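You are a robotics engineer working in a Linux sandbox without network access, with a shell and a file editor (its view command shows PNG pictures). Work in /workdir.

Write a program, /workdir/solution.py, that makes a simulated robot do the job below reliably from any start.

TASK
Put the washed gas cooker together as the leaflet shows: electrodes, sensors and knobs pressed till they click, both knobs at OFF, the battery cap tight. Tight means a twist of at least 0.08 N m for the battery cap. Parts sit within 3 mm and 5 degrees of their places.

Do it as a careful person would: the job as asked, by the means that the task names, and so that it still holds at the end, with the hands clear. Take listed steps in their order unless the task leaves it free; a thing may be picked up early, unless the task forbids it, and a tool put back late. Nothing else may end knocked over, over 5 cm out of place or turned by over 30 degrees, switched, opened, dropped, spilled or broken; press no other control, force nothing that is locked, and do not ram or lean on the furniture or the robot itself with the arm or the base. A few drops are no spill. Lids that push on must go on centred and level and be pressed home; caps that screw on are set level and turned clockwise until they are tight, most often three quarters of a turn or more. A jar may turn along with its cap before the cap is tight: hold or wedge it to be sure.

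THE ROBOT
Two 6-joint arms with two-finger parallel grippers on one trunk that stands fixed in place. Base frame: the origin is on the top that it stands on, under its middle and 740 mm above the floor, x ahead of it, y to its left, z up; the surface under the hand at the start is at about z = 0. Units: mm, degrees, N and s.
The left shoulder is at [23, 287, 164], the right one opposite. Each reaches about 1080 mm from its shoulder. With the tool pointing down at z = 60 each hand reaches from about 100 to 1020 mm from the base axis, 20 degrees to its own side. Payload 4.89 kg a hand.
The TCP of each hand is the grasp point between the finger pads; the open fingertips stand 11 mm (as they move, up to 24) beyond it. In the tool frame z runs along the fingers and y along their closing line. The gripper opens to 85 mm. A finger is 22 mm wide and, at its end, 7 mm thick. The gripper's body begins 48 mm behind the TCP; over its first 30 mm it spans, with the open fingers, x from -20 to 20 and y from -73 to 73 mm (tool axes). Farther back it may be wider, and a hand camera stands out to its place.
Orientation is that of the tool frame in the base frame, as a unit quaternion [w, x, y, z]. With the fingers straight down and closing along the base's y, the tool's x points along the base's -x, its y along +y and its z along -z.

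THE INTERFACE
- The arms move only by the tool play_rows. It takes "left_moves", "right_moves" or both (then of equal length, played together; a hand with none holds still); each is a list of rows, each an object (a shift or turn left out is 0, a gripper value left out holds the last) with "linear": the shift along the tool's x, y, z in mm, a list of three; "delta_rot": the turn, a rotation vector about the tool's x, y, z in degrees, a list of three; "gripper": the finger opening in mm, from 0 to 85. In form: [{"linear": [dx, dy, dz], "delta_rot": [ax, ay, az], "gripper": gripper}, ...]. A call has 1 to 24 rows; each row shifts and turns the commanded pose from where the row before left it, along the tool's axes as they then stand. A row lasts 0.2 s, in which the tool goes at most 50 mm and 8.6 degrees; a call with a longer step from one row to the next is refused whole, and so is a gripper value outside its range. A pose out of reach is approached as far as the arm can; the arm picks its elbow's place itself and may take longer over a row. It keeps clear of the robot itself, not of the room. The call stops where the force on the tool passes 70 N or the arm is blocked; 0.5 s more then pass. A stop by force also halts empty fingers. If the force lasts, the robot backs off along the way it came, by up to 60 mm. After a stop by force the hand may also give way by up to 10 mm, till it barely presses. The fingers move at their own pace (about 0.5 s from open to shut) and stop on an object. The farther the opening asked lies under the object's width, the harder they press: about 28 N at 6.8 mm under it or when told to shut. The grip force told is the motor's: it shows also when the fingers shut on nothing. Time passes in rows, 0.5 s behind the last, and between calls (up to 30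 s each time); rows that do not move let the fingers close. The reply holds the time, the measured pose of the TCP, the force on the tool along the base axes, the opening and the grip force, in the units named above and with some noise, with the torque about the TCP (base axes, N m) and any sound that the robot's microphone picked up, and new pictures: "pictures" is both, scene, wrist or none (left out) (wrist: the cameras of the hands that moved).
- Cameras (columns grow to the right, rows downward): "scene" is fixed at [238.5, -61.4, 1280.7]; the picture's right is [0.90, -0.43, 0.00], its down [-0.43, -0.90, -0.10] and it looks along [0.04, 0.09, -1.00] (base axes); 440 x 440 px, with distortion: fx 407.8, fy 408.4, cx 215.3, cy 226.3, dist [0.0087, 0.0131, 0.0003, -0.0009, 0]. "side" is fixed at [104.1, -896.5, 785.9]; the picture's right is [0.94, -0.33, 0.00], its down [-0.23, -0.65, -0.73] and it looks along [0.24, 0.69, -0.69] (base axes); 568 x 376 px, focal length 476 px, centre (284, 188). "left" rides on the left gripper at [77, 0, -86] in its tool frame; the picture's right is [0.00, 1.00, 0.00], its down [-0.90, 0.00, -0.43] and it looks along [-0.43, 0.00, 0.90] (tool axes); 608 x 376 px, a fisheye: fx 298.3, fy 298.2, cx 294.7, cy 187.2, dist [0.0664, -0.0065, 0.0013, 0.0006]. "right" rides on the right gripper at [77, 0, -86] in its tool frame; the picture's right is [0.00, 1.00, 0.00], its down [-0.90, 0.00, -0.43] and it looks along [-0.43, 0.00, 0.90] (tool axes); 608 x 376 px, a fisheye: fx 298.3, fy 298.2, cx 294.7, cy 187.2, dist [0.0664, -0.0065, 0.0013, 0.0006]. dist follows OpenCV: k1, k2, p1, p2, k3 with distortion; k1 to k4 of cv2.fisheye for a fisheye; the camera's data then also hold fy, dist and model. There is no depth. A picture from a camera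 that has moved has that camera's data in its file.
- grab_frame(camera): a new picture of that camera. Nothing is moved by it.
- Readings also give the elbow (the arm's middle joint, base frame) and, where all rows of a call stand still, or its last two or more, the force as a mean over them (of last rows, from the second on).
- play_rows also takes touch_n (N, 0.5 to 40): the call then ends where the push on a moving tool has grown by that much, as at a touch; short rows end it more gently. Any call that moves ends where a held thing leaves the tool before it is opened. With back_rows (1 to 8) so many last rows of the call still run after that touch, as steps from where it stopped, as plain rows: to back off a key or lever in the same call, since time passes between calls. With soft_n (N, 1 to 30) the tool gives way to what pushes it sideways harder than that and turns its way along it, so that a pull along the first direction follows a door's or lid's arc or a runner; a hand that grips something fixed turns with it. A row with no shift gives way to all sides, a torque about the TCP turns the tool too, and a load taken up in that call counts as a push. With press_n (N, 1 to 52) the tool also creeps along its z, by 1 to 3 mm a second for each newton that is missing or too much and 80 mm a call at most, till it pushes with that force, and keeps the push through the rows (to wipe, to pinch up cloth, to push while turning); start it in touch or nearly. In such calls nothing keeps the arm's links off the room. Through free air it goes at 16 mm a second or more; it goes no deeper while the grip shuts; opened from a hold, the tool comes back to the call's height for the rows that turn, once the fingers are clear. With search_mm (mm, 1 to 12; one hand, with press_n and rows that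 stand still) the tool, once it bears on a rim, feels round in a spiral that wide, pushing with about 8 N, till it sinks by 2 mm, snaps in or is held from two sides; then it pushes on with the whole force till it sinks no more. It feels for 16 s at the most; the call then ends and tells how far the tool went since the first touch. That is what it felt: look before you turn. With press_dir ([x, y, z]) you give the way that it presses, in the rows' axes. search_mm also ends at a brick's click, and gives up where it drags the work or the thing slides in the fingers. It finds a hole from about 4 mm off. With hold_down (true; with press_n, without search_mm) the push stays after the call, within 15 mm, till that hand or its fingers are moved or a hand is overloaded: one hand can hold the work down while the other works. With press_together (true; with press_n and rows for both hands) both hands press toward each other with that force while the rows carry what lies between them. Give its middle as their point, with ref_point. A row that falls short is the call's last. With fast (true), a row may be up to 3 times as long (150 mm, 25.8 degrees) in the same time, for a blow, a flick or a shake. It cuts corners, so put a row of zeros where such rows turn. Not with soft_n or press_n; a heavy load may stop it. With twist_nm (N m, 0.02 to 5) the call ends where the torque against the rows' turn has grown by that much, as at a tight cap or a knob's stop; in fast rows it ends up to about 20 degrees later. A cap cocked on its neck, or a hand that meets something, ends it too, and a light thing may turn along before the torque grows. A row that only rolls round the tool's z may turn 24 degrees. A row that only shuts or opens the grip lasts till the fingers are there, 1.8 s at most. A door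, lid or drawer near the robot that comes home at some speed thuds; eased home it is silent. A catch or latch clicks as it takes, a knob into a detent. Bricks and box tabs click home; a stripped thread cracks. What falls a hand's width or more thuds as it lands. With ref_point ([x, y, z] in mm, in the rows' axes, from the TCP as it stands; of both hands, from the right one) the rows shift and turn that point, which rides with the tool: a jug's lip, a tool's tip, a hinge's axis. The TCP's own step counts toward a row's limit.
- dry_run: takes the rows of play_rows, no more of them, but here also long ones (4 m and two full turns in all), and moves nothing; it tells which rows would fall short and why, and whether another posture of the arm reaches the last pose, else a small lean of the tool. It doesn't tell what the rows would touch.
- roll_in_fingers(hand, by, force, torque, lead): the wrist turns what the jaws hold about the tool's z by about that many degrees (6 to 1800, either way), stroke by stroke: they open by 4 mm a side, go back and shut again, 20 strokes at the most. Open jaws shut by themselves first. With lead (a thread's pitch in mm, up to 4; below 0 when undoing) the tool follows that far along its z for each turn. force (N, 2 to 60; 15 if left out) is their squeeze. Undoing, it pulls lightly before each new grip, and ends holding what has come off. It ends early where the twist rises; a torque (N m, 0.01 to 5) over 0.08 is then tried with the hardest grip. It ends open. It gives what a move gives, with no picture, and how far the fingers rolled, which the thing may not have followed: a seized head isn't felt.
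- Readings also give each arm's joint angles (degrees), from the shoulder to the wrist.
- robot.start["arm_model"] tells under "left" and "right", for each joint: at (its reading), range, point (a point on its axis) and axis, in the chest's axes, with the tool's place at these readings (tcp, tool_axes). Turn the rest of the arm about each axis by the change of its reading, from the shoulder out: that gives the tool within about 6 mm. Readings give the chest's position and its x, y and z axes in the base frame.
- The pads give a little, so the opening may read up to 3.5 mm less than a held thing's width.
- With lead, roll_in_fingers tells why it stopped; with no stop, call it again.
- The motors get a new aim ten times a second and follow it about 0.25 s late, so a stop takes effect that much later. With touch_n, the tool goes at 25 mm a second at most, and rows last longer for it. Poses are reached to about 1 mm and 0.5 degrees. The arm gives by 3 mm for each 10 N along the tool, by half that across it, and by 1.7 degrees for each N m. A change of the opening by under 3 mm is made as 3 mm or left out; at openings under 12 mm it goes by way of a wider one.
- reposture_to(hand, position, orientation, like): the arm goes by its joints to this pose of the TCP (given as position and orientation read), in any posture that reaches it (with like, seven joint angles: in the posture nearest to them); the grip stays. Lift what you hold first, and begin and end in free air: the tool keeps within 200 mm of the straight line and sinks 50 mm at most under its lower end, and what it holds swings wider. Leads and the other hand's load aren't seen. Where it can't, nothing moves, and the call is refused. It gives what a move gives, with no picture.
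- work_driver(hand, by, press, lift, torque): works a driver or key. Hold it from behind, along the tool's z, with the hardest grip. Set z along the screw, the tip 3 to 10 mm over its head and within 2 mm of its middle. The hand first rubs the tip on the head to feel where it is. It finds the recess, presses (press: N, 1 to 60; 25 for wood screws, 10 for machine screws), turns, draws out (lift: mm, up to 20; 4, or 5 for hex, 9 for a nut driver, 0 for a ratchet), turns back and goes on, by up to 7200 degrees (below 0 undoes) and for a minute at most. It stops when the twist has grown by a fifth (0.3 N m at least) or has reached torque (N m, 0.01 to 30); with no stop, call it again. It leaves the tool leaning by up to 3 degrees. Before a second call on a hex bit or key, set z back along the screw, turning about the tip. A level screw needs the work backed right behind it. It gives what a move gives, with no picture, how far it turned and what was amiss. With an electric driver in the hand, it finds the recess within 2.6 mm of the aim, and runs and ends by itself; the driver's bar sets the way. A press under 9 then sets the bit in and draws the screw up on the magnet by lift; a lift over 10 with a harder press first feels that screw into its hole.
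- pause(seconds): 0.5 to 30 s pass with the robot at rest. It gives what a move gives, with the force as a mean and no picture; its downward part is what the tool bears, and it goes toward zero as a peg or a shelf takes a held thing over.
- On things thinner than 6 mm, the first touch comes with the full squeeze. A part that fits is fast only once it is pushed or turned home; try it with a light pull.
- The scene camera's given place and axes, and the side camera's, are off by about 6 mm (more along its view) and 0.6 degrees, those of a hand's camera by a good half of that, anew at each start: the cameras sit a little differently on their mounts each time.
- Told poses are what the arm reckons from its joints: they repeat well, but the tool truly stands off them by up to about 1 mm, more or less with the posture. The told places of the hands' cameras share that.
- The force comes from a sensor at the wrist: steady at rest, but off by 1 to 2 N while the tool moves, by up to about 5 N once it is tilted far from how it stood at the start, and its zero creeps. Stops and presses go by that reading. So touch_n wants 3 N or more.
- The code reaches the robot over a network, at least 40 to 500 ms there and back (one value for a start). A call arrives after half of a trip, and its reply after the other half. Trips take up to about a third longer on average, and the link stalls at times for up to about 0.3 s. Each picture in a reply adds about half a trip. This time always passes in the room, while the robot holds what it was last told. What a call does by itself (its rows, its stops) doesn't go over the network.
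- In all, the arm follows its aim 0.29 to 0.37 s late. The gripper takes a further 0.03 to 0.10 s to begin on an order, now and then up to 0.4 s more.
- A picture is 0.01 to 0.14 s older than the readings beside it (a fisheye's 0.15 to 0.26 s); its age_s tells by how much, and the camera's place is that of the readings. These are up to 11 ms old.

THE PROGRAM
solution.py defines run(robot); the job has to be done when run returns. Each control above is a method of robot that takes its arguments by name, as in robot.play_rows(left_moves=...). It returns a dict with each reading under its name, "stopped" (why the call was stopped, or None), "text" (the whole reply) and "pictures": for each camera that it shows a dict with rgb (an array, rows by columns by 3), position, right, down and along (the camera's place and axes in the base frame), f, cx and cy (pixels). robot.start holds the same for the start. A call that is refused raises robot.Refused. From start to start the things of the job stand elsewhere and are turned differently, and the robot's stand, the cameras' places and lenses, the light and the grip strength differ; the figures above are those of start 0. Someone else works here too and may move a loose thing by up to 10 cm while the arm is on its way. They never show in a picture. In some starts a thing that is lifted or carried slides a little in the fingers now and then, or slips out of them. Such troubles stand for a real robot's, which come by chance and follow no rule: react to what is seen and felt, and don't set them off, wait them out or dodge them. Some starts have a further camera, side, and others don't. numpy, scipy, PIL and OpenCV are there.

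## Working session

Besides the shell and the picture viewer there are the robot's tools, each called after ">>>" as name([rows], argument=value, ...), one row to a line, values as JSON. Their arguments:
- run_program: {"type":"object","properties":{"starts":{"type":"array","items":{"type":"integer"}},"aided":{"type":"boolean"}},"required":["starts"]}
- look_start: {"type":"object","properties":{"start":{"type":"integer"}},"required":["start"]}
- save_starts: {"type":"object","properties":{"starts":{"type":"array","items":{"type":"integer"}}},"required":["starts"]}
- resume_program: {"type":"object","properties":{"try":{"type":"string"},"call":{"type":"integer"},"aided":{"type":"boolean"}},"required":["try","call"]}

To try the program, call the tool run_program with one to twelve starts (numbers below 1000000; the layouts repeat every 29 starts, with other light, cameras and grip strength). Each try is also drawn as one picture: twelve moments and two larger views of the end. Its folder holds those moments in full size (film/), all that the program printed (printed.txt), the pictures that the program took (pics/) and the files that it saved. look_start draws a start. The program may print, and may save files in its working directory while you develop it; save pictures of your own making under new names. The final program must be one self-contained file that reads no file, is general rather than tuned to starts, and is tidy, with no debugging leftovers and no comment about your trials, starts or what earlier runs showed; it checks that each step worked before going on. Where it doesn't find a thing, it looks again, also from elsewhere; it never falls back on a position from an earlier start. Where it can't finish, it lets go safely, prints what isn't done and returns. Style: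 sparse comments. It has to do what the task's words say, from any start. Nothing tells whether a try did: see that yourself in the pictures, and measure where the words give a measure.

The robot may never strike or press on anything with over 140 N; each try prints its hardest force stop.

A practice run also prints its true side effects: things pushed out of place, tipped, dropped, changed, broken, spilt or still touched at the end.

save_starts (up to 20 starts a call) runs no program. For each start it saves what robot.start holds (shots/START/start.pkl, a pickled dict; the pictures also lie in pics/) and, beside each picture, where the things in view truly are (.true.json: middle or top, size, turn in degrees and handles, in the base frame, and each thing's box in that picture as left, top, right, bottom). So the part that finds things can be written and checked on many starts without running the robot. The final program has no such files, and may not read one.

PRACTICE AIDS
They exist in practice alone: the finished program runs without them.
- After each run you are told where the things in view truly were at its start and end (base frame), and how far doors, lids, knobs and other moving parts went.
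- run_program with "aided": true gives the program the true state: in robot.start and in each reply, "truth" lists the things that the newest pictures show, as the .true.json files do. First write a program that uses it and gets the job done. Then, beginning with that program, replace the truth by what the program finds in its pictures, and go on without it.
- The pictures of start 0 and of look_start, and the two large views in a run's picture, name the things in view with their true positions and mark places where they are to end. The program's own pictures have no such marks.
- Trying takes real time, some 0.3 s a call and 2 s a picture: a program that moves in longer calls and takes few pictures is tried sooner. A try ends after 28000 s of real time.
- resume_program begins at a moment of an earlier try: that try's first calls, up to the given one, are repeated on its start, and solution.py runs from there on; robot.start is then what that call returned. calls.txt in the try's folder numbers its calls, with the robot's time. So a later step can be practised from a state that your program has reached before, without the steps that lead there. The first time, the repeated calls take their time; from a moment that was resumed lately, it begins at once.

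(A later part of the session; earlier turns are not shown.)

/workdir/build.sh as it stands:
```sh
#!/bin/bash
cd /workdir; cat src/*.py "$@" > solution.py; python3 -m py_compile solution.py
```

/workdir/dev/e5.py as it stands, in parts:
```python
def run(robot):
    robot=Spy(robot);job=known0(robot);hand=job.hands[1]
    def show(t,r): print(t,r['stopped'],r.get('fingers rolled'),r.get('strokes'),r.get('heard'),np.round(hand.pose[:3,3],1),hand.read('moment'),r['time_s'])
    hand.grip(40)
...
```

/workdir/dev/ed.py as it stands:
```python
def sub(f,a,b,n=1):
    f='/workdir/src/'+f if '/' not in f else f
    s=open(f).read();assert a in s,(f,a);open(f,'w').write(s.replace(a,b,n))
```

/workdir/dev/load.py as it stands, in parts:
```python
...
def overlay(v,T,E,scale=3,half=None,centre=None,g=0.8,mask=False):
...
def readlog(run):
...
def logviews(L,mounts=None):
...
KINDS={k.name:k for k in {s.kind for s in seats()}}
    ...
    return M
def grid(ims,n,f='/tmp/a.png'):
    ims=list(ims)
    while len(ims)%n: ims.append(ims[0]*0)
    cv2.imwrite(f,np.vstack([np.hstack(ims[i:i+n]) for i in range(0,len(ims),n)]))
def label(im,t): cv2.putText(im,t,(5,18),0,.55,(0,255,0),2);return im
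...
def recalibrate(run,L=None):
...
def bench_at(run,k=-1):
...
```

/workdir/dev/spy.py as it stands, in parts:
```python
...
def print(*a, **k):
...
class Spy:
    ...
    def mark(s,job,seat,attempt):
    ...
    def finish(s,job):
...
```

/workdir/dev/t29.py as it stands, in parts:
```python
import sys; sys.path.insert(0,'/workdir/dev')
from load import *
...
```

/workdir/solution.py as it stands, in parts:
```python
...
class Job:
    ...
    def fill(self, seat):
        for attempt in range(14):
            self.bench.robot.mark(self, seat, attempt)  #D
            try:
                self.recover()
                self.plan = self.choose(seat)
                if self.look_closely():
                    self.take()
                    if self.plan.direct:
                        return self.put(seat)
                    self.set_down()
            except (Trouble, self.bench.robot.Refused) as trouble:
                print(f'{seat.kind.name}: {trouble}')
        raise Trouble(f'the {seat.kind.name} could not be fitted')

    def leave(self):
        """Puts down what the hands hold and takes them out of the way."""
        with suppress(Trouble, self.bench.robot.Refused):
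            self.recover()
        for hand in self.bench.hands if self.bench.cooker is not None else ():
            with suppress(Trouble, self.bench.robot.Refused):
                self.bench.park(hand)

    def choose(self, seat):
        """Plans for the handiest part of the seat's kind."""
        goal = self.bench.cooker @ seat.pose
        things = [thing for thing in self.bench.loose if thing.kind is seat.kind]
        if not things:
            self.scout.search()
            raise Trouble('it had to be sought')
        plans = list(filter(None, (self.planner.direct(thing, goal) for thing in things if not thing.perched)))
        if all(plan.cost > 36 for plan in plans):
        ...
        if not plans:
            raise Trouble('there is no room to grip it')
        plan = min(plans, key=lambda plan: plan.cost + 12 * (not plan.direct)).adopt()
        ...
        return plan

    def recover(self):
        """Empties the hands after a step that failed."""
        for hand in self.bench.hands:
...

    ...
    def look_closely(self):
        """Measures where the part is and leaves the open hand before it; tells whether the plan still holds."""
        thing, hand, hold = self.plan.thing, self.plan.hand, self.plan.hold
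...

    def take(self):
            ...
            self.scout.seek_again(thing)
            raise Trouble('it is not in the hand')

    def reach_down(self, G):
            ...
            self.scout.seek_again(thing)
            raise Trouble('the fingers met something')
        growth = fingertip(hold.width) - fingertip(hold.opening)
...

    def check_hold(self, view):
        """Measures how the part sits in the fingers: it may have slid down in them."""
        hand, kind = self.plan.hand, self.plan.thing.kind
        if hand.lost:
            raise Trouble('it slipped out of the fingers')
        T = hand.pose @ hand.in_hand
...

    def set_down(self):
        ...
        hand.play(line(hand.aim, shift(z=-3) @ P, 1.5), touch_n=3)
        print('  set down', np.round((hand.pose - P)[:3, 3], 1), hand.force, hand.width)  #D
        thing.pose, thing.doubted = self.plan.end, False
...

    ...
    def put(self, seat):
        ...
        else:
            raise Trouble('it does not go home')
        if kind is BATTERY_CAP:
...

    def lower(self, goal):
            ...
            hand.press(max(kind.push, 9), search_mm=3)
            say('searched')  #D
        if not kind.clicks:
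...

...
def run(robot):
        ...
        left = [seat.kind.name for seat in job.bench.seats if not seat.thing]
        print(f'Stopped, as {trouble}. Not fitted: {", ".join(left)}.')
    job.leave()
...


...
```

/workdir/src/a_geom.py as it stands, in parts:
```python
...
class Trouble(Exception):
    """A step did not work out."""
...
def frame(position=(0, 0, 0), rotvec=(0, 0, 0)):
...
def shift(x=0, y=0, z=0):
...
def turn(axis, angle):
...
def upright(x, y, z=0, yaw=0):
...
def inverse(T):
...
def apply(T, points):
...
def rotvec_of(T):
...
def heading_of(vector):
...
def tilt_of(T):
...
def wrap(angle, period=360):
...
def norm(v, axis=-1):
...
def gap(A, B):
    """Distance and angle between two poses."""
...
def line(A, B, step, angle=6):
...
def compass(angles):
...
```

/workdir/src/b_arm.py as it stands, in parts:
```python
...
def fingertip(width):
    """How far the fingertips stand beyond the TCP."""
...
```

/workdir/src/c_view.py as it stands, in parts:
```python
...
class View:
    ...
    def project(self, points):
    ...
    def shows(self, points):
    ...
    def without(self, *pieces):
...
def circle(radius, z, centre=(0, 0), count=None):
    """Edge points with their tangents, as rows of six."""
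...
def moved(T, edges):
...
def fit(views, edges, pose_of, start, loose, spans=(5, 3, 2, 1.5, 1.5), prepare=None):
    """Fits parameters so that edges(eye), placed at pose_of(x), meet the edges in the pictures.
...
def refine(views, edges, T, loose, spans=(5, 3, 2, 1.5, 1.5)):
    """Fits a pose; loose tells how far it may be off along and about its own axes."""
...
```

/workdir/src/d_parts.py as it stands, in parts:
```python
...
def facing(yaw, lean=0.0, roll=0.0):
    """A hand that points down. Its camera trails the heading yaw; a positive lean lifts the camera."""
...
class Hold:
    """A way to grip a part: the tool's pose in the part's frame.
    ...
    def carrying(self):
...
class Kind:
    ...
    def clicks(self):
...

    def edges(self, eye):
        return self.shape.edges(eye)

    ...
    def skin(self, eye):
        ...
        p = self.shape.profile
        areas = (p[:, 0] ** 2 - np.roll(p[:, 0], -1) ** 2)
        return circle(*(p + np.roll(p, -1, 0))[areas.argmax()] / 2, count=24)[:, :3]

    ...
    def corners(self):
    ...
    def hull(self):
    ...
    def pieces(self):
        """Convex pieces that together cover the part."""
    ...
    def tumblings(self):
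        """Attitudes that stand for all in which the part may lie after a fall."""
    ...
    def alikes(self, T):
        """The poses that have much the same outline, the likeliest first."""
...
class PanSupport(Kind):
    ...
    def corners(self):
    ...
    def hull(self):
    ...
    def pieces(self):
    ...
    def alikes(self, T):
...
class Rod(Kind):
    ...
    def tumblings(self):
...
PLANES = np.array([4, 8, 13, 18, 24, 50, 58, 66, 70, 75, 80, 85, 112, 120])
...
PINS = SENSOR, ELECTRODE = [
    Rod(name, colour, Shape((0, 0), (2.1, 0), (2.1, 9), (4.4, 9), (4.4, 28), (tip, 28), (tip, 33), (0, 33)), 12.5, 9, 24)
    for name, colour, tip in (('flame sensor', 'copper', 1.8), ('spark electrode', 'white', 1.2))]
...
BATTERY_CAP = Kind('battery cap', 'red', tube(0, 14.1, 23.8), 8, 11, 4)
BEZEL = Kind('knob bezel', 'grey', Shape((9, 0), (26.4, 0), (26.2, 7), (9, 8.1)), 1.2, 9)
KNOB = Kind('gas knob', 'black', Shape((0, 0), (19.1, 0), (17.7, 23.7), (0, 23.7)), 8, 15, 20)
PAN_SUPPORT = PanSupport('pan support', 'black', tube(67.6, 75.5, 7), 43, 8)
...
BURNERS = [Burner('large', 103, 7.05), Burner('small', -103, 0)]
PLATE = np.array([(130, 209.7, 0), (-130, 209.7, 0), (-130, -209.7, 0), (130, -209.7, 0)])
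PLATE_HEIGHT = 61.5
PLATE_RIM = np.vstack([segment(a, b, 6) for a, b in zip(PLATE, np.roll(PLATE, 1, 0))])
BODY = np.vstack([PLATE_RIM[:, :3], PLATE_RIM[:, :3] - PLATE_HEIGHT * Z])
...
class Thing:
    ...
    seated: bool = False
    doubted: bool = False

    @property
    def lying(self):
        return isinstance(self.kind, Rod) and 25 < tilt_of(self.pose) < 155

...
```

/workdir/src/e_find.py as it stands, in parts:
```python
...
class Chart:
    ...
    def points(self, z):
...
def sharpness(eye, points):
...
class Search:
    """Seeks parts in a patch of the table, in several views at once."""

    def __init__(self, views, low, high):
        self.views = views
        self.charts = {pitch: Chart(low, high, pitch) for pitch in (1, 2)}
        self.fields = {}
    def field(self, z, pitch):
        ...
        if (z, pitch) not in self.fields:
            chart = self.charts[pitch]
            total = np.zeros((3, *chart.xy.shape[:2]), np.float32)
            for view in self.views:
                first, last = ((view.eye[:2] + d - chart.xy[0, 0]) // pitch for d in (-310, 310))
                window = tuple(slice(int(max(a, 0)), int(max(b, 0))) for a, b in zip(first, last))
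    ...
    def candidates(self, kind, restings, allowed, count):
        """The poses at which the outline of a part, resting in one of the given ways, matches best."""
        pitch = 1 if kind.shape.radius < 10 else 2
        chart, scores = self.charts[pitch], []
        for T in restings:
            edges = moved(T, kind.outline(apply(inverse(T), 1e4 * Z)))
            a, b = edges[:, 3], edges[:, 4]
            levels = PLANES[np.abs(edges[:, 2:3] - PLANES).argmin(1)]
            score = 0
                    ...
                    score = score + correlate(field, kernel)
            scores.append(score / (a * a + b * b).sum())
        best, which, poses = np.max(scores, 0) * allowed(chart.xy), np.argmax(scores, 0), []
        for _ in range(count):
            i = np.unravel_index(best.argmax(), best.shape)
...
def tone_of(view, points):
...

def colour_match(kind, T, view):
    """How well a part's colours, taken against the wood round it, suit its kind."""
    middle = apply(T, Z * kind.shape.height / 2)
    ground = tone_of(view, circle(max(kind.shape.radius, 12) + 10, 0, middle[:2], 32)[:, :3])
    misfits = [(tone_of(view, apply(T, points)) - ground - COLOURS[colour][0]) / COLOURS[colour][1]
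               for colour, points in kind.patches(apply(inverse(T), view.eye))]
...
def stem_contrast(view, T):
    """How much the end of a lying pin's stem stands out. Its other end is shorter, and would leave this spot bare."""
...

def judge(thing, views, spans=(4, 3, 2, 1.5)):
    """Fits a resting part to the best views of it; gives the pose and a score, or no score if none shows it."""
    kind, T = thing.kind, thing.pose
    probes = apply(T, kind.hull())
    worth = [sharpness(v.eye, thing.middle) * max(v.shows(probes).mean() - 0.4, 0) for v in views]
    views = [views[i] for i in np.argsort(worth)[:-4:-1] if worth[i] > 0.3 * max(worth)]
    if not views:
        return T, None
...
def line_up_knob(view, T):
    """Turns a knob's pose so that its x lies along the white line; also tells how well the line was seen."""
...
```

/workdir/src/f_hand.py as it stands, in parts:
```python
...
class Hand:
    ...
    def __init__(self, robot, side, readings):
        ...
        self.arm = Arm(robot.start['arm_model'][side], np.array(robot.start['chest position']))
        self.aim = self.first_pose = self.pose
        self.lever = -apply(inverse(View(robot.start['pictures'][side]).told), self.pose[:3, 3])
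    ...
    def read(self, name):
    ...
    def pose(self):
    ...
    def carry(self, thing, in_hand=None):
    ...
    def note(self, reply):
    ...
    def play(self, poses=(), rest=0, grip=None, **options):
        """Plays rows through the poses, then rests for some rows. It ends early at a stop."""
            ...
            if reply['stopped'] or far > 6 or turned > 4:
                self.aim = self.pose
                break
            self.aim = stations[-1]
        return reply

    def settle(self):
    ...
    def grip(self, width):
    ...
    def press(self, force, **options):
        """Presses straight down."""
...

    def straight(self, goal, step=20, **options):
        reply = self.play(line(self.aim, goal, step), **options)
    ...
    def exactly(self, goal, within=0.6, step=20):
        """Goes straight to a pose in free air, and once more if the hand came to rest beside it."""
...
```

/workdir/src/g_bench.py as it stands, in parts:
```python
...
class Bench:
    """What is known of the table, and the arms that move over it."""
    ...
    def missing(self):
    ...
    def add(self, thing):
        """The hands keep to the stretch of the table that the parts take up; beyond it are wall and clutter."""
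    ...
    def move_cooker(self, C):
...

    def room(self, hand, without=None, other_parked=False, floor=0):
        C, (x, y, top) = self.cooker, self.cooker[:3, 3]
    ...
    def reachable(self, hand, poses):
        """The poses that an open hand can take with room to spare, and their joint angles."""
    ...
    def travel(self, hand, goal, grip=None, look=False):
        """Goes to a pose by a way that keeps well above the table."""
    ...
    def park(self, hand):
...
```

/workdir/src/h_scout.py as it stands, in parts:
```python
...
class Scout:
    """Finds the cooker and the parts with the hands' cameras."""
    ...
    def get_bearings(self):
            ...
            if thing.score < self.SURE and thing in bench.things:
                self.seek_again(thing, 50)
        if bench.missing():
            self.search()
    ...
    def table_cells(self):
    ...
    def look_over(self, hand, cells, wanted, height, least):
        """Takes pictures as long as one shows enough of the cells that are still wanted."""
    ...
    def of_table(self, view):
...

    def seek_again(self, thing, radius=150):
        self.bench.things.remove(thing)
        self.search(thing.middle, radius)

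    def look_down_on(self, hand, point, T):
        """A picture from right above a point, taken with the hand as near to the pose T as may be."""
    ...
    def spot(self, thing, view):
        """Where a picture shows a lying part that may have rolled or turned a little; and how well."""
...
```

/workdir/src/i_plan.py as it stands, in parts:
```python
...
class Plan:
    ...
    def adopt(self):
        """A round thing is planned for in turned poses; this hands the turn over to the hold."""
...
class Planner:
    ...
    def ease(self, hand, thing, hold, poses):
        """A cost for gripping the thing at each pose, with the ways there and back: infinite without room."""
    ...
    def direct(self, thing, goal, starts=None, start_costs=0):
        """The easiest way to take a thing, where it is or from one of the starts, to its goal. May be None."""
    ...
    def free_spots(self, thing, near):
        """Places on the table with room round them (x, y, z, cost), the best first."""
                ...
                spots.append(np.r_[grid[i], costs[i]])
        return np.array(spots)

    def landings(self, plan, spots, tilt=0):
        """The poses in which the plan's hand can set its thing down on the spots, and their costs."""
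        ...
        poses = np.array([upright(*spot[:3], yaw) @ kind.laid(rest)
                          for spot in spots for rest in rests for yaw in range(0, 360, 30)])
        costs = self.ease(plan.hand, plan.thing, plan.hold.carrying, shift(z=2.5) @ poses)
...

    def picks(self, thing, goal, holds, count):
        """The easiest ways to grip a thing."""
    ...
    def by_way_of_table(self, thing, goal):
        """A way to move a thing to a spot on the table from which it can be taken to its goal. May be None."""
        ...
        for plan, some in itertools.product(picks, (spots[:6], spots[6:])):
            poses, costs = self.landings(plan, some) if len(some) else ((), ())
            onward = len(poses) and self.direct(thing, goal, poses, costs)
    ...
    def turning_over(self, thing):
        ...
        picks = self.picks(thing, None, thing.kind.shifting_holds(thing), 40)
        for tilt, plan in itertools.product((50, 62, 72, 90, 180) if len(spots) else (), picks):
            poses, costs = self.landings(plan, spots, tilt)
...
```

```bash
cd /workdir && cat > src/j_job.py <<'E'


# ---------------------------------------------------------------- the job

class Job:
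    def __init__(self, robot):
        self.bench = Bench(robot)
        self.scout, self.planner = Scout(self.bench), Planner(self.bench)
        self.plan = None

    def assemble(self):
        self.scout.get_bearings()
        for seat in self.bench.seats:
            self.fill(seat)

    def fill(self, seat):
        for attempt in range(24):
            self.bench.robot.mark(self, seat, attempt)  #D
            try:
                self.recover()
                if self.confirm(seat):
                    return
                self.plan = self.choose(seat)
                if self.look_closely():
                    self.take()
                    self.put(seat) if self.plan.direct else self.set_down()
            except (Trouble, self.bench.robot.Refused) as trouble:
                print(f'{seat.kind.name}: {trouble}')
        raise Trouble(f'the {seat.kind.name} could not be fitted')

    def confirm(self, seat):
        """Whether a part sits in the seat as it should; one that has not clicked yet is pushed home first."""
        goal = self.bench.cooker @ seat.pose
        for thing in self.bench.loose:
            if thing.kind is seat.kind and thing.sits_at(goal):
                if thing.kind.clicks and not thing.fast and not thing.pushed:
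                    self.push_home(thing)
                if thing.fast or not (thing.kind.clicks or thing.kind is BATTERY_CAP):
                    thing.pose, thing.seated, seat.thing = goal, True, thing
                    return True
        return False

    def leave(self):
        """Puts down what the hands hold and takes them out of the way."""
        with suppress(Trouble, self.bench.robot.Refused):
            self.recover()
        for hand in self.bench.hands if self.bench.cooker is not None else ():
            with suppress(Trouble, self.bench.robot.Refused):
                self.bench.park(hand)

    def choose(self, seat):
        """Plans for the handiest part of the seat's kind; one that has strayed onto the cooker comes first."""
        bench, planner = self.bench, self.planner
        goal = bench.cooker @ seat.pose
        things = [thing for thing in bench.loose if thing.kind is seat.kind]
        if not things:
            self.scout.search_everywhere(seat.kind)
            raise Trouble('it had to be sought')
        things = [thing for thing in things if bench.over_cooker(thing.middle)] or things
        right_way_up = [thing for thing in things if not thing.overturned]
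        plans = list(filter(None, (planner.direct(thing, goal) for thing in right_way_up if not thing.perched)))
        if all(plan.cost > 36 for plan in plans):
            plans += filter(None, (planner.by_way_of_table(thing, goal) for thing in right_way_up))
        plans = plans or list(filter(None, map(planner.turning_over, things)))
        if not plans:
            self.scout.hunt(things[0])
            raise Trouble('there is no room to grip it')
        plan = min(plans, key=lambda plan: plan.cost + 12 * (not plan.direct)).adopt()
        print('  plan', 'direct' if plan.direct else 'shift', plan.hand.side, np.round(plan.thing.middle), 'tilt', round(tilt_of(plan.thing.pose)), round(plan.hold.cost, 1), round(plan.hold.width), plan.hold.back, np.round(rotvec_of(plan.start @ plan.hold.pose)), round(plan.cost, 1), np.round(plan.end[:3, 3]), round(tilt_of(plan.end)))  #D
        return plan

    def recover(self):
        """Empties the hands after a step that failed."""
        for hand in self.bench.hands:
            thing = hand.held
            if thing and hand.lost:
                thing.pose = hand.wake @ hand.in_hand
                hand.carry(None)
                print('  LOST at', np.round(thing.middle))  #D
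                hand.straight(shift(z=np.clip(150 - hand.aim[2, 3], 1, 40)) @ hand.aim)
                self.scout.hunt(thing)
            elif thing:
                self.plan.end = self.planner.somewhere(self.plan)
                self.set_down()

    # ------------------------------------------------------------ taking a part

    def look_closely(self):
        """Measures where the part is and leaves the open hand before it; tells whether the plan still holds."""
        thing, hand, hold = self.plan.thing, self.plan.hand, self.plan.hold
        kind, back = thing.kind, hold.pose @ shift(z=-hold.back)
        self.bench.park(hand.other)
        view = thing.lying and self.scout.look_down_on(hand, thing.middle, thing.pose @ back)
        view = view or self.bench.travel(hand, thing.pose @ back, hold.opening, look=True)
        view = view if self.bench.over_cooker(thing.middle, 20) else self.scout.of_table(view)
        if thing.lying:
            T, met = self.scout.spot(thing, view)
        else:
            T, met, _ = refine([view], thing.edges, thing.pose, (3, 3, 0, 0, 0, 10 * (kind is PAN_SUPPORT)),
                               (8, 5, 3, 2, 1.5, 1.5))
        if kind is KNOB and self.plan.direct:
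            T, seen = line_up_knob(view, T)
            print('  line', round(seen, 2))  #D
            met *= seen > 0.4
        print('  look', np.round(T[:3, 3], 1), np.round(gap(T, thing.pose), 1), met and round(met, 2), np.round(judge.last[0], 2) if thing.lying else '', thing.doubted)  #D
        if (met or 0) > (0.3 if thing.lying else 0.4):
            thing.pose = T
        elif not thing.doubted:
            self.scout.seek_again(thing)
            for other in self.bench.loose:
                other.doubted |= other.kind is kind and norm(other.middle - thing.middle) < 4
            return False
        if gap(thing.pose, self.plan.start)[1] > 15 or np.isinf(self.planner.ease(hand, thing, hold, [thing.pose])[0]):
            return False
        if thing.lying:
            self.bench.travel(hand, thing.pose @ back, hold.opening)
        return True

    def take(self):
        thing, hand, hold = self.plan.thing, self.plan.hand, self.plan.hold
        G = thing.pose @ hold.pose
        self.reach_down(G)
        hand.grip(0)
        print('  shut', np.round((inverse(G) @ hand.pose)[:3, 3], 1), hand.force, hand.width)  #D
        hand.carry(thing, shift(*-(inverse(G) @ hand.pose)[:3, 3] * [1, 0, 1]) @ inverse(hold.carrying.pose))
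        if hand.lost:
            self.let_go()
            self.scout.seek_again(thing)
            raise Trouble('it is not in the hand')
        height, weight = hand.pose[2, 3], hand.force[2]
        hand.straight(shift(z=50) @ hand.aim, 5, touch_n=10)
        print('  lifted', hand.force, hand.width, round(hand.pose[2, 3] - height))  #D
        if hand.lost:
            raise Trouble('it slipped out of the fingers')
        thing.fast = hand.pose[2, 3] < height + 10 and hand.force[2] < weight - 5
        if thing.fast:
            self.let_go()
            raise Trouble('it holds fast where it is')

    def reach_down(self, G):
        thing, hand, hold = self.plan.thing, self.plan.hand, self.plan.hold
        G = G @ shift(*-np.array(hold.tuck))
        if thing.lying:
            hand.straight(shift(z=14) @ G, 12)
            hand.play(line(hand.aim, shift(z=-1 if thing.perched else -4) @ G, 1.2), touch_n=3)
        else:
            hand.straight(G @ shift(z=-min(thing.kind.shape.height + 8, 30, hold.back)))
            hand.play(line(hand.aim, G, 5), touch_n=5)
        print('  at', np.round((inverse(G) @ hand.pose)[:3, 3], 1), hand.force)  #D
        if gap(G, hand.pose)[0] > 4.5:
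            hand.straight(G @ shift(z=-hold.back))
            self.scout.seek_again(thing)
            raise Trouble('the fingers met something')
        growth = fingertip(hold.width) - fingertip(hold.opening)
        if thing.lying and growth > 0.8:
            hand.play([hand.aim @ shift(z=-growth)])
        if any(hold.tuck):
            hand.straight(hand.aim @ shift(*hold.tuck), 2.5)

    def let_go(self, **options):
        hand, hold = self.plan.hand, self.plan.hold
        hand.carry(None)
        hand.grip(hold.carrying.opening)
        return hand.straight(hand.aim @ shift(z=-hold.back), **options)

    def check_hold(self, view):
        """Measures how the part sits in the fingers: it may have slid down in them."""
        hand, kind = self.plan.hand, self.plan.thing.kind
        if hand.lost:
            raise Trouble('it slipped out of the fingers')
        T = hand.pose @ hand.in_hand
        firm, met, _ = refine([view], kind.edges, T, (1.5, 0.5, 0.5, 0, 0, 0) if kind in PINS else (
            0.8, 0.8, 0.5, 0, 0, 2 * (kind is PAN_SUPPORT)))
        slid, met_slid = max((refine([view], kind.edges, shift(z=-drop) @ T, (0.5, 0.5, 1.5, 0, 0, 0))[:2]
                              for drop in (3, 6)), key=lambda found: found[1])
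        print('  in hand', np.round((inverse(T) @ firm)[:3, 3], 1), round(met, 2), 'slid', np.round((inverse(T) @ slid)[:3, 3], 1), round(met_slid, 2), hand.width)  #D
        if met_slid > met + 0.15 and slid[2, 3] < T[2, 3] - 1.5:
            firm, met = slid, met_slid
        if met > 0.4:
            hand.in_hand = inverse(hand.pose) @ firm

    def set_down(self):
        hand, thing = self.plan.hand, self.plan.thing
        P = self.plan.end @ inverse(hand.in_hand)
        self.bench.travel(hand, shift(z=45) @ P)
        if not hand.lost:
            hand.straight(shift(z=thing.kind.shape.radius * thing.lying + 10) @ P, 12)
            hand.play(line(hand.aim, shift(z=-3) @ P, 1.5), touch_n=3)
        print('  set down', np.round((hand.pose - P)[:3, 3], 1), hand.force, hand.width)  #D
        if hand.lost:
            raise Trouble('it slipped out of the fingers')
        was_askew = thing.perched and not thing.lying
        thing.pose, thing.doubted = self.plan.end, False
        self.let_go()
        if was_askew or thing.perched:
            self.scout.hunt(thing)

    # ------------------------------------------------------------ fitting a part

    def local_cooker(self, view):
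        """The cooker's pose as this hand sees it from here; it may have shifted under a push."""
        bench = self.bench
        view = view.without(*[apply(t.pose, piece) for t in bench.things if t.seated for piece in t.kind.pieces()])
        C, met, seen = refine([view], cooker_edges, bench.cooker, (1, 1, 0.5, 0.05, 0.05, 0.2), (3, 2, 1.5, 1.5))
        print('  cooker', np.round((C - bench.cooker)[:3, 3], 1), np.round(rotvec_of(inverse(bench.cooker) @ C), 2), round(met, 2), round(seen, 2))  #D
        if met < 0.5:
            wide, better, _ = refine([view], cooker_edges, bench.cooker, (5, 5, 0, 0, 0, 2), (12, 8, 5, 3, 2, 1.5, 1.5))
            C = wide if better > met + 0.15 else C
        if gap(C, bench.cooker)[0] > 2.5:
            bench.move_cooker(upright(*C[:2, 3], bench.cooker[2, 3], heading_of(C[:3, 0])))
            print('  COOKER MOVED')  #D
        return C

    def put(self, seat):
        bench, hand, kind, thing = self.bench, self.plan.hand, seat.kind, self.plan.thing
        place = inverse(bench.cooker) @ self.plan.end
        for _ in range(3):
            view = bench.travel(hand, shift(z=kind.entry + 22) @ bench.cooker @ place @ inverse(hand.in_hand), look=True)
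            self.check_hold(view)
            C = self.local_cooker(view.without(*[apply(hand.pose @ hand.in_hand, piece) for piece in kind.pieces()]))
            if self.lower(C @ place):
                break
            hand.straight(shift(z=kind.entry + 15) @ hand.aim, 6)
        else:
            raise Trouble('it does not go home')
        thing.fast, thing.pushed = hand.clicked or kind is BATTERY_CAP, False
        view = hand.view(self.let_go(rest=2, pictures='wrist'))
        C = self.local_cooker(view)
        T, met, seen = refine([view], kind.edges, C @ place, (1, 1, 1, 2, 2, 3 * (kind is PAN_SUPPORT)))
        if kind is KNOB: T = line_up_knob(view, T)[0]  #D
        D = inverse(C @ place) @ T  #D
        print('  seated', np.round(D[:3, 3], 1), np.round(rotvec_of(D), 1), round(met, 2), round(seen, 2))  #D
        thing.pose = bench.cooker @ place
        if not thing.fast and (met < 0.4 or not Thing(kind, T).sits_at(C @ place)):
            self.scout.hunt(thing, keep=True)

    def lower(self, goal):
        """Lowers the held part into its seat and presses it; tells whether it is in."""
        hand, kind = self.plan.hand, self.plan.thing.kind

        def short():
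            if hand.lost:
                raise Trouble('it slipped out of the fingers')
            return (hand.pose @ hand.in_hand)[2, 3] - goal[2, 3]

        def say(what): print('  ' + what, np.round((hand.pose @ hand.in_hand - goal)[:3, 3], 1), hand.force, hand.width, hand.clicked)  #D
        P = goal @ inverse(hand.in_hand)
        hand.exactly(shift(z=kind.entry + 4) @ P, step=10)
        hand.clicked = False
        hand.play(line(hand.aim, shift(z=-4) @ P, 2 if kind.entry < 20 else 4), touch_n=4)
        say('down')  #D
        if short() > 3 and kind in PINS:
            hand.press(kind.push, search_mm=4)
        else:
            hand.press(kind.push)
        say('pressed')  #D
        allowed = 8.5 if kind is BATTERY_CAP else 3
        if kind.clicks and hand.clicked:
            return True
        if kind in PINS:
            return short() < 5.5 and self.seen_at(goal)
        if short() > allowed:
            self.check_hold(hand.view())
        if short() > allowed:
            hand.press(max(kind.push, 9), search_mm=3)
            say('searched')  #D
        return short() < allowed and (kind is not BATTERY_CAP or self.screw())

    def seen_at(self, goal):
        """A pin may slide up in the fingers beside its hole, so the hand's height alone does not tell."""
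        hand, kind = self.plan.hand, self.plan.thing.kind
        T, met, _ = refine([hand.view()], kind.edges, shift(z=1) @ goal, (1, 1, 1, 2, 2, 0))
        print('  seen at', np.round((T - goal)[:3, 3], 1), round(met, 2))  #D
        return met > 0.35 and Thing(kind, T).sits_at(goal)

    def push_home(self, thing):
        """Presses on a part's top with the end of one of the shut fingers until it clicks."""
        thing.pushed = True
        top = shift(z=thing.kind.shape.height)
        holds = [Hold(top @ facing(0, lean) @ shift(y=3.5 * (thing.kind in PINS), z=-fingertip(0)), 0, 0, abs(lean))
                 for lean in (0, 8, -8)]
        for plan in self.planner.picks(thing, None, holds, 1):
            hand = plan.hand
            self.bench.park(hand.other)
            view = self.bench.travel(hand, shift(z=30) @ plan.start @ plan.hold.pose, 0, look=True)
            place = inverse(self.bench.cooker) @ plan.start @ plan.hold.pose
            P = self.local_cooker(view) @ place
            hand.exactly(shift(z=8) @ P, step=10)
            hand.clicked = False
            hand.play(line(hand.aim, shift(z=-4) @ P, 1.5), touch_n=4)
            print('  on top', np.round((hand.pose - P)[:3, 3], 1), hand.force)  #D
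            for force in (32, 45):
                if not hand.clicked:
                    hand.press(force)
                    print('  pushed', np.round((hand.pose - P)[:3, 3], 1), hand.force, hand.clicked)  #D
            thing.fast = hand.clicked
            hand.straight(shift(z=35) @ hand.pose, 12)

    def screw(self):
        """Turns the cap until it is tight; one that jams early sits askew, and is undone again."""
        hand, turned = self.plan.hand, 0
        for _ in range(6):
            reply = hand.roll(by=720, torque=0.18, lead=1.5)
            print('  rolled', np.round(hand.pose[2, 3], 1), reply.get('fingers rolled'), reply['stopped'])  #D
            turned += abs(reply['fingers rolled'])
            if reply['stopped'] and abs(reply['fingers rolled']) < 15:
                if turned > 270:
                    return True
                break
        hand.roll(by=-min(turned + 360, 1800), torque=0.6, lead=-1.5)
        hand.grip(0)
        return False


def run(robot):
    robot = Spy(robot)  #D
    job = Job(robot)
    robot.attach(job)  #D
    try:
        job.assemble()
    except (Trouble, robot.Refused) as trouble:
        left = [seat.kind.name for seat in job.bench.seats if not seat.thing]
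        print(f'Stopped, as {trouble}. Not fitted: {", ".join(left)}.')
    job.leave()
    robot.finish(job)  #D
E
cat > /tmp/e.py <<'E'
import sys; sys.path.insert(0,'/workdir/dev')
from ed import sub
sub('f_hand.py',"self.aim = self.first_pose = self.pose","self.aim = self.wake = self.first_pose = self.pose")
sub('f_hand.py',"""                self.aim = self.pose
                break
            self.aim = stations[-1]
""","""                self.aim = self.pose
                self.wake = stations[max(np.argmin([gap(T, self.aim)[0] for T in stations]) - 2, 0)]
                break
            self.aim = self.wake = stations[-1]
""")
sub('f_hand.py',"""It keeps track of the commanded pose, as rows are relative to it.\"\"\"""",
"""Rows are relative to the commanded pose, aim; wake is where the hand
    was just before its last stop.\"\"\"""")
sub('f_hand.py',"""    def straight(self""","""    def roll(self, **options):
        reply = self.note(self.robot.roll_in_fingers(hand=self.side, force=15, **options))
        self.aim = self.pose
        return reply

    def straight(self""")
sub('d_parts.py',"""    doubted: bool = False
""","""    doubted: bool = False
    fast: bool = False
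    pushed: bool = False
""")
sub('d_parts.py',"""    def edges(self, eye):
        \"\"\"A slim part""","""    def sits_at(self, goal):
        D = inverse(goal) @ self.pose
        turned = abs(wrap(heading_of(D[:3, 0]), 90 if self.kind is PAN_SUPPORT else 360))
        if turned > 5 and self.kind in (PAN_SUPPORT, KNOB):
            return False
        aside = inverse(goal)[:3] @ np.r_[self.middle, 1] - Z * self.kind.shape.height / 2
        return norm(aside[:2]) < 2.7 and abs(aside[2]) < 3 and tilt_of(D) < (9 if self.kind in PINS else 4.5)

    def edges(self, eye):
        \"\"\"A slim part""")
sub('d_parts.py',"8, 15, 20)","8, 15, 24)")
sub('g_bench.py',"""    def room(self""","""    def over_cooker(self, points, margin=0):
        local = (points[..., :2] - self.cooker[:2, 3]) @ self.cooker[:2, :2]
        return np.all(np.abs(local) < PLATE[0, :2] + margin, -1)

    def room(self""")
sub('i_plan.py',"""    def picks(self""","""    def somewhere(self, plan):
        \"\"\"A pose on the table for a thing that the hand has to get rid of.\"\"\"
        spots = self.free_spots(plan.thing, plan.hand.pose[:3, 3])
        for tilt in (0, 30, 60, 90, 180):
            poses, costs = self.landings(plan, spots, tilt)
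            if len(poses):
                return poses[costs.argmin()]
        return plan.start

    def picks(self""")
sub('i_plan.py',"        return np.array(spots)\n","        return np.reshape(spots, (-1, 4))\n")
sub('i_plan.py',"""                          for spot in spots for rest in rests for yaw in range(0, 360, 30)])""","""                          for spot in spots for rest in rests for yaw in range(0, 360, 30)]).reshape(-1, 4, 4)""")
sub('i_plan.py',"self.landings(plan, some) if len(some) else ((), ())","self.landings(plan, some)")
sub('i_plan.py',"(50, 62, 72, 90, 180) if len(spots) else (), picks","(50, 62, 72, 90, 180), picks")
E
python3 /tmp/e.py
```

```text
(no output)
```

```bash
cd /workdir && cat > /tmp/e.py <<'E'
import sys; sys.path.insert(0,'/workdir/dev')
from ed import sub
sub('e_find.py','''    def __init__(self, views, low, high):
        self.views = views
''','''    def __init__(self, views, low, high, planes=PLANES):
        self.views, self.planes = views, planes
''')
sub('e_find.py','''        chart, scores = self.charts[pitch], []
        for T in restings:
''','''        chart = self.charts[pitch]
        best, which = np.zeros(chart.xy.shape[:2]), np.zeros(chart.xy.shape[:2], int)
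        for index, T in enumerate(restings):
''')
sub('e_find.py','levels = PLANES[np.abs(edges[:, 2:3] - PLANES).argmin(1)]','levels = self.planes[np.abs(edges[:, 2:3] - self.planes).argmin(1)]')
sub('e_find.py','''            scores.append(score / (a * a + b * b).sum())
        best, which, poses = np.max(scores, 0) * allowed(chart.xy), np.argmax(scores, 0), []
''','''            score = score / (a * a + b * b).sum()
            best, which = np.maximum(score, best), np.where(score > best, index, which)
        best, poses = best * allowed(chart.xy), []
''')
sub('e_find.py','''def colour_match(kind, T, view):
    """How well a part's colours, taken against the wood round it, suit its kind."""
    middle = apply(T, Z * kind.shape.height / 2)
    ground = tone_of(view, circle(max(kind.shape.radius, 12) + 10, 0, middle[:2], 32)[:, :3])
''','''def colour_match(kind, T, view, ground=None):
    """How well a part's colours, taken against the wood round it, suit its kind."""
    middle = apply(T, Z * kind.shape.height / 2)
    if ground is None:
        ground = tone_of(view, circle(max(kind.shape.radius, 12) + 10, 0, middle[:2], 32)[:, :3])
''')
sub('e_find.py','''def judge(thing, views, spans=(4, 3, 2, 1.5)):
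    """Fits a resting part to the best views of it; gives the pose and a score, or no score if none shows it."""
    kind, T = thing.kind, thing.pose
    probes = apply(T, kind.hull())
    worth = [sharpness(v.eye, thing.middle) * max(v.shows(probes).mean() - 0.4, 0) for v in views]
    views = [views[i] for i in np.argsort(worth)[:-4:-1] if worth[i] > 0.3 * max(worth)]
''','''def best_views(thing, views, count, least=0.4):
    probes = apply(thing.pose, thing.kind.hull())
    worth = [sharpness(v.eye, thing.middle) * max(v.shows(probes).mean() - least, 0) for v in views]
    return [views[i] for i in np.argsort(worth)[::-1][:count] if worth[i] > 0.3 * max(worth)]


def judge(thing, views, spans=(4, 3, 2, 1.5)):
    """Fits a resting part to the best views of it; gives the pose and a score, or no score if none shows it."""
    kind, T, views = thing.kind, thing.pose, best_views(thing, views, 3)
''')
sub('d_parts.py','''        areas = (p[:, 0] ** 2 - np.roll(p[:, 0], -1) ** 2)
''','''        if abs(eye[2]) < 0.4 * norm(eye[:2]):
            return compass(heading_of(eye) + np.arange(-35, 36, 5)) * self.shape.radius + Z * np.mean(self.wall)
        areas = (p[:, 0] ** 2 - np.roll(p[:, 0], -1) ** 2) * np.sign(eye[2])
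''')
sub('h_scout.py','''    def seek_again(self, thing, radius=150):
        self.bench.things.remove(thing)
        self.search(thing.middle, radius)

''','')
sub('h_scout.py','''                self.seek_again(thing, 50)
''','''                bench.things.remove(thing)
                self.search(thing.middle, 50)
''')
sub('j_job.py','self.scout, self.planner = Scout(self.bench), Planner(self.bench)','self.scout, self.tracker, self.planner = Scout(self.bench), Tracker(self.bench), Planner(self.bench)')
s=open('/workdir/src/j_job.py').read()
for n in('hunt','seek_again','search_everywhere'): s=s.replace('self.scout.'+n,'self.tracker.'+n)
open('/workdir/src/j_job.py','w').write(s)
sub('j_job.py','''                print(f'{seat.kind.name}: {trouble}')
''','''                print(f'{seat.kind.name}: {trouble}')
            if self.tracker.fruitless >= 2:
                break
''')
E
python3 /tmp/e.py
cat > src/hh_track.py <<'E'


# ---------------------------------------------------------------- parts that have gone astray

class Tracker(Scout):
    """Finds a part again that was moved or has fallen, and may lie any way up, on the table or on the cooker."""
    LEAD, FALLEN = 0.15, 0.33
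    fruitless = 0

    def seek_again(self, thing):
        bench = self.bench
        if bench.over_cooker(thing.middle) or thing.perched:
            return self.hunt(thing)
        lacking = bench.missing().count(thing.kind)
        bench.things.remove(thing)
        self.search(thing.middle)
        if bench.missing().count(thing.kind) > lacking:
            self.examine(thing.kind, thing.middle)

    def hunt(self, thing, keep=False):
        self.bench.things.remove(thing)
        if not self.examine(thing.kind, thing.middle):
            self.bench.add(thing) if keep else self.comb(thing.kind, thing.middle, 330)

    def search_everywhere(self, kind):
        self.search()
        if not any(thing.kind is kind for thing in self.bench.loose):
            self.fruitless += not self.comb(kind, self.bench.cooker[:3, 3], 1500)

    def comb(self, kind, centre, radius):
        """Looks over the table round a point, then closely at whatever may be the part, and at the cooker."""
        bench, cells, views = self.bench, self.table_cells(), []
        cells = cells[norm((cells - centre)[:, :2]) < radius]
        wanted = np.ones(len(cells))
        for hand in sorted(bench.ready_hands, key=lambda hand: hand.parked):
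            views += self.look_over(hand, cells, wanted, 200, 3)
        bench.robot.note_hunt(self, 'comb', kind, centre, len(views))  #D
        tiles = np.unique(((cells - centre)[:, :2] / 240).round(), axis=0) * 240 + centre[:2]
        leads = [lead for tile in tiles for lead in self.fallen(kind, views, tile, on_cooker=False)[:1]]
        leads = sorted((lead for lead in leads if lead.score > self.LEAD), key=lambda lead: -lead.score)
        halves = [apply(bench.cooker, burner.centre * Y) for burner in BURNERS]
        spots = [lead.middle for lead in leads[:3]] + [half for half in halves if norm(half - centre) < radius]
        return any(self.examine(kind, spot) for spot in spots)

    def examine(self, kind, spot):
        """Looks at a spot from all sides; tells whether the part lies about there."""
        for _ in range(2):
            views = self.look_round(spot)
            self.bench.robot.note_hunt(self, 'examine', kind, spot, len(views))  #D
            found = self.fallen(kind, views, spot[:2])
            if not found or found[0].score < self.LEAD or norm((found[0].middle - spot)[:2]) < 70:
                break
            spot = found[0].middle
        if found and found[0].score > self.FALLEN:
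            self.bench.add(found[0])
            return True
        return False

    def look_round(self, spot):
        bench, views = self.bench, []
        height = 185 if bench.over_cooker(spot, 60) else 150
        for hand in sorted(bench.ready_hands, key=lambda hand: hand.parked):
            for side in heading_of(hand.arm.base - spot) + np.array([-135, -45, 45, 135]) if len(views) < 3 else ():
                options = bench.reachable(hand, [
                    shift(*(spot + compass(side) * away + compass(side + twist) * 77)[:2], height + rise)
                    @ facing(side + twist) for rise in (0, 45, 90) for away in (100, 55, 10)
                    for twist in (180, 150, 210, 115, 245)])
                with suppress(Trouble):
                    bench.park(hand.other)
                    views += [bench.travel(hand, T, 85, look=True) for T, _ in options[:1]]
        return views

    def unexplained(self, view):
        """The view without the edges of all that is known to be there."""
        bench, view = self.bench, view.without()
        for T, edges in [(bench.cooker, cooker_edges)] + [(thing.pose, thing.edges) for thing in bench.things]:
            rows = moved(T, edges(apply(inverse(T), view.eye)))
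            ends = [view.project(rows[:, :3] + half * rows[:, 3:]) for half in (-2.5, 2.5)]
            cv2.polylines(view.free, np.stack(ends, 1).round().astype(np.int32), False, 0, 3)
        return view

    def fallen(self, kind, views, spot, on_cooker=True):
        """Guesses at where the part lies round a spot, the best first."""
        bench, found, reach = self.bench, [], 130 + kind.shape.radius + 10
        views = [view for view in views if norm(view.eye[:2] - spot) < 400]
        plate = apply(bench.cooker, PLATE_RIM[:, :3])
        for view in views:
            view.wood = tone_of(view.without(apply(bench.cooker, BODY)), self.table_cells())
        views = [self.unexplained(view) for view in views]
        for floor, heights in ((0, (0, 8, 16)), (PLATE_HEIGHT, (0, 6, 14, 22, 32, 40)))[:1 + on_cooker]:
            def allowed(xy):
                return (np.abs(xy - spot).max(-1) < 130) & (bench.over_cooker(xy) == bool(floor))

            some = views if floor else [view.without(plate) for view in views]
            search = Search(some, spot - reach, spot + reach, floor + np.arange(2, 170, 4))
            if some and allowed(search.charts[2].xy).any():
                restings = [shift(z=floor + z) @ T for z in heights for T in kind.tumblings()]
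                poses = search.candidates(kind, restings, allowed, 6)
                poses += [bench.cooker @ seat.pose for seat in bench.seats if floor and seat.kind is kind and not seat.thing]
                found += [self.weigh(Thing(kind, T), some, floor) for T in poses]
        found.sort(key=lambda thing: -thing.score)
        for t in found[:3]: print('  fallen?', np.round(t.middle), 'tilt', round(tilt_of(t.pose)), round(t.score, 2), getattr(t, 'why', ''))  #D
        return found

    def weigh(self, thing, views, floor):
        """Fits a part in all six degrees of freedom, either way up, and scores it."""
        kind, views = thing.kind, best_views(thing, views, 4, 0.15)
        centre, loose = shift(z=kind.shape.height / 2), (3, 3, 3, 12, 12, 0.001 if kind.round else 10)
        if len(views) < 2:
            return replace(thing, score=0)

        def fitted(T, spans):
            def pose_of(x):
                return T @ centre @ frame(x[:3], x[3:]) @ inverse(centre)

            x, met, seen = fit(views, kind.edges, pose_of, np.zeros(6), loose, spans)
            return pose_of(x), met, seen

        results = []
        for start in kind.alikes(fitted(thing.pose, (7, 5, 4, 3))[0]):
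            T, met, seen = fitted(start, (4, 3, 2, 1.5, 1.5))
            guess, lowest = Thing(kind, T), apply(T, kind.corners())[:, 2].min() - floor
            colours = [colour_match(kind, T, view, view.wood) for view in views]
            guess.score = met * min(seen / 0.5, 1) ** 0.5 * (0.15 + 0.85 * max(colours)) ** 0.4
            guess.score *= 1 if lowest > -3 or floor else 0.3
            stem = np.mean([stem_contrast(view, T) for view in views]) if kind in PINS and guess.lying else 0
            guess.why = np.round([met, seen, max(colours), lowest, stem], 2)  #D
            results.append((guess.score * (0.9 if guess.overturned else 1) + stem, guess))
        guess = max(results, key=lambda result: result[0])[1]
        guess.why = guess.why, np.round([r[0] for r in results], 2)  #D
        guess.pose = self.at_rest(guess, floor)
        if kind is KNOB and tilt_of(guess.pose) < 30:
            guess.pose = line_up_knob(views[0], guess.pose)[0]
        return guess

    @staticmethod
    def at_rest(thing, floor):
        """The pose set level if it is nearly so, and down on the floor if it nearly touches it."""
        kind, axis = thing.kind, thing.pose[:3, 2]
        tilt = tilt_of(thing.pose)
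        tilt = next((level for level in (0, 90, 180) if abs(tilt - level) < 5), tilt)
        spin = turn(Z, 180) if kind.round else np.eye(4)
        T = turn(Z, heading_of(axis)) @ turn(Y, tilt) @ spin
        if not kind.round:
            T = T @ turn(Z, heading_of((inverse(T) @ thing.pose)[:3, 0]))
        T = shift(*thing.middle) @ T @ shift(z=-kind.shape.height / 2)
        lowest = apply(T, kind.corners())[:, 2].min() - floor
        return shift(z=-lowest) @ T if abs(lowest) < 2.5 else T
E
cat > dev/spy.py <<'E'


import pickle as _pk, time as _time, builtins as _bi, os as _os, traceback as _tb
_dbg = None
def print(*a, **k):
    global _dbg
    if _dbg is None: _dbg = open('debug.txt', 'w')
    _bi.print(*a, **k, file=_dbg, flush=True)
np.set_printoptions(suppress=True, linewidth=200)
DROP = 0
CAP = 2300
def _state(job):
    b = job.bench
    return dict(cooker=b.cooker, span=b.span, things=[(t.kind.name, t.pose, t.score, t.seated, t.doubted, t.fast, t.pushed) for t in b.things],
                seats=[b.things.index(s.thing) if s.thing else None for s in b.seats],
                hands=[(h.mount, h.calibrated, h.aim, h.first_pose, b.things.index(h.held) if h.held else None, h.in_hand) for h in b.hands])
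class _TimeUp(Exception): pass
class Spy:
    def __init__(s,robot):
        global _dbg
        _dbg = None
        s._r=robot;s.start=robot.start;s.Refused=robot.Refused;s.n=0;s.f=open('log.pkl','wb');s.g=open('states.pkl','wb');s.h=open('hunts.pkl','wb');s.t=0
        _pk.dump(('start',{},robot.start,''),s.f);s.tag='';s.t0=_time.time();s.retries=0;s.drops=0;s.skipped=[];s.real=0;s.here=0
        s.rng=np.random.default_rng(int(abs(sum(robot.start['left_position']))*10+robot.start['pictures']['left']['rgb'].sum()))
    def attach(s,job):
        s.job=job;fill=job.fill;assemble=job.assemble
        def safe():
            try: assemble()
            except _TimeUp: _bi.print('TIME UP at',s.tag)
            except Trouble: raise
            except Exception: _bi.print(_tb.format_exc()[-900:])
        job.assemble=safe
        if not DROP: return
        def lenient(seat):
            i=job.bench.seats.index(seat);s.here=0
            if any(j in s.skipped for j in {8:[6],9:[7],10:[6,8],11:[7,9],17:[14],18:[15],19:[16]}.get(i,[])): return s.skipped.append(i)
            try: fill(seat)
            except Trouble as e: print('SKIP',e);s.skipped.append(i);job.tracker.fruitless=0
        job.fill=lenient
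        def everywhere(kind): job.tracker.fruitless=2
        job.tracker.search_everywhere=everywhere
    def mark(s,job,seat,attempt):
        i=job.bench.seats.index(seat);s.tag=f'{i} {seat.kind.name}'
        if not any(t.kind is seat.kind and t.sits_at(job.bench.cooker@seat.pose) for t in job.bench.loose):
            print('==',s.tag,attempt,'#',s.n,s.t);s.retries+=attempt>0
            _pk.dump((s.n,s.t,i,_state(job)),s.g);s.g.flush()
        if s.t>CAP: raise _TimeUp
        if DROP and attempt>11: raise Trouble('too many')
    def note_hunt(s,tr,what,kind,spot,count):
        print('  hunt',what,kind.name,np.round(spot),count,'#',s.n,'cpu',round(_time.process_time()))
        _pk.dump((s.n,what,kind.name,spot,count,_state(s.job)),s.h);s.h.flush()
    def finish(s,job):
        print('END',s.n,s.t,round(_time.time()-s.t0),round(_time.process_time()))
        _bi.print('seated',sum(bool(x.thing) for x in job.bench.seats),'retries',s.retries,'drops',s.real,s.drops,'skipped',s.skipped)
    def raw(s,name,kw):
        s.n+=1
        r=getattr(s._r,name)(**kw)
        _pk.dump((name,kw,r,s.tag),s.f);s.f.flush();s.t=r.get('time_s',s.t);s.last=r
        extra={k:v for k,v in r.items() if not k.startswith(('left_','right_','chest','text','pictures','time','stopped','truth','head pan','every row','stops so far')) and 'joints allow' not in k}
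        if r['stopped'] or extra: print('   #%d'%s.n,name,{k:v for k,v in kw.items() if 'moves' not in k},str(r['stopped'])[:110],extra or '')
        return r
    def __getattr__(s,name):
        def call(**kw):
            h=next((h for h in s.job.bench.hands if h.held and h.side+'_moves' in kw),None)
            if DROP and h and s.here<2 and not h.lost and not {'touch_n','press_n'}&set(kw) and len(kw[h.side+'_moves'])>=7 and s.rng.uniform()<DROP/(1+2*s.here):
                rows=[dict(r) for r in kw[h.side+'_moves']];k=s.rng.integers(2,len(rows));rows[k]['gripper']=float(min(85,h.width+12));s.drops+=1;s.here+=1
                print('  INJECT row',k,'of',len(rows))
                s.raw(name,{h.side+'_moves':rows[:k+2]})
                r=dict(s.raw(name,{h.side+'_moves':[{'gripper':0}]}));r['stopped']='the held thing left the tool'
                return r
            r=s.raw(name,kw);s.real+='left the tool' in str(r['stopped'])
            return r
        return call
E
sed -i 's/^DROP = 0$/DROP = 0.4/' dev/spy.py; ./build.sh dev/spy.py
cat > dev/t30.py <<'E'
import sys,time; sys.path.insert(0,'/workdir/dev')
from load import *
run=sys.argv[1];kind=KINDS[sys.argv[2]];p=np.array(sys.argv[3].split(','),float);n0=int(sys.argv[4])
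V=[v for v in logviews(readlog(run),recalibrate(run)) if v.n>=n0 and v.shows(p[None])[0]]
V=sorted(V,key=lambda v:norm(v.eye-p))[:4]
b,seat=bench_at(run);print([(v.n,(v.eye-p).round()) for v in V])
tr=Tracker(b);t0=time.time();F=tr.fallen(kind,V,p[:2]+[30,-20]);print(time.time()-t0)
if os.path.exists('/tmp/a.png'): os.remove('/tmp/a.png')
t=F[0];grid([label(overlay(tr.unexplained(v),t.pose,kind.edges(apply(inverse(t.pose),v.eye)),2.5,(100,75),mask=True),str(v.n)) for v in V],2)
E
python3 dev/t30.py 017_start6 "large burner cap" 516,-74,73 462
```

```text
[(462, array([-110.,   73.,  164.])), (840, array([ 102., -110.,  210.])), (503, array([  88., -126.,  209.])), (593, array([  41., -182.,  208.]))]
  fallen? [516. -74.  71.] tilt 8 0.75 (array([ 0.78,  0.65,  0.92, -0.11,  0.  ]), array([0.75, 0.45]))
  fallen? [515. -72.  70.] tilt 12 0.68 (array([ 0.7 ,  0.66,  0.93, -2.97,  0.  ]), array([0.68, 0.42]))
  fallen? [ 630. -205.   47.] tilt 68 0.32 (array([ 0.36,  0.95,  0.71, 19.72,  0.  ]), array([0.32, 0.24]))
12.34811019897461
```

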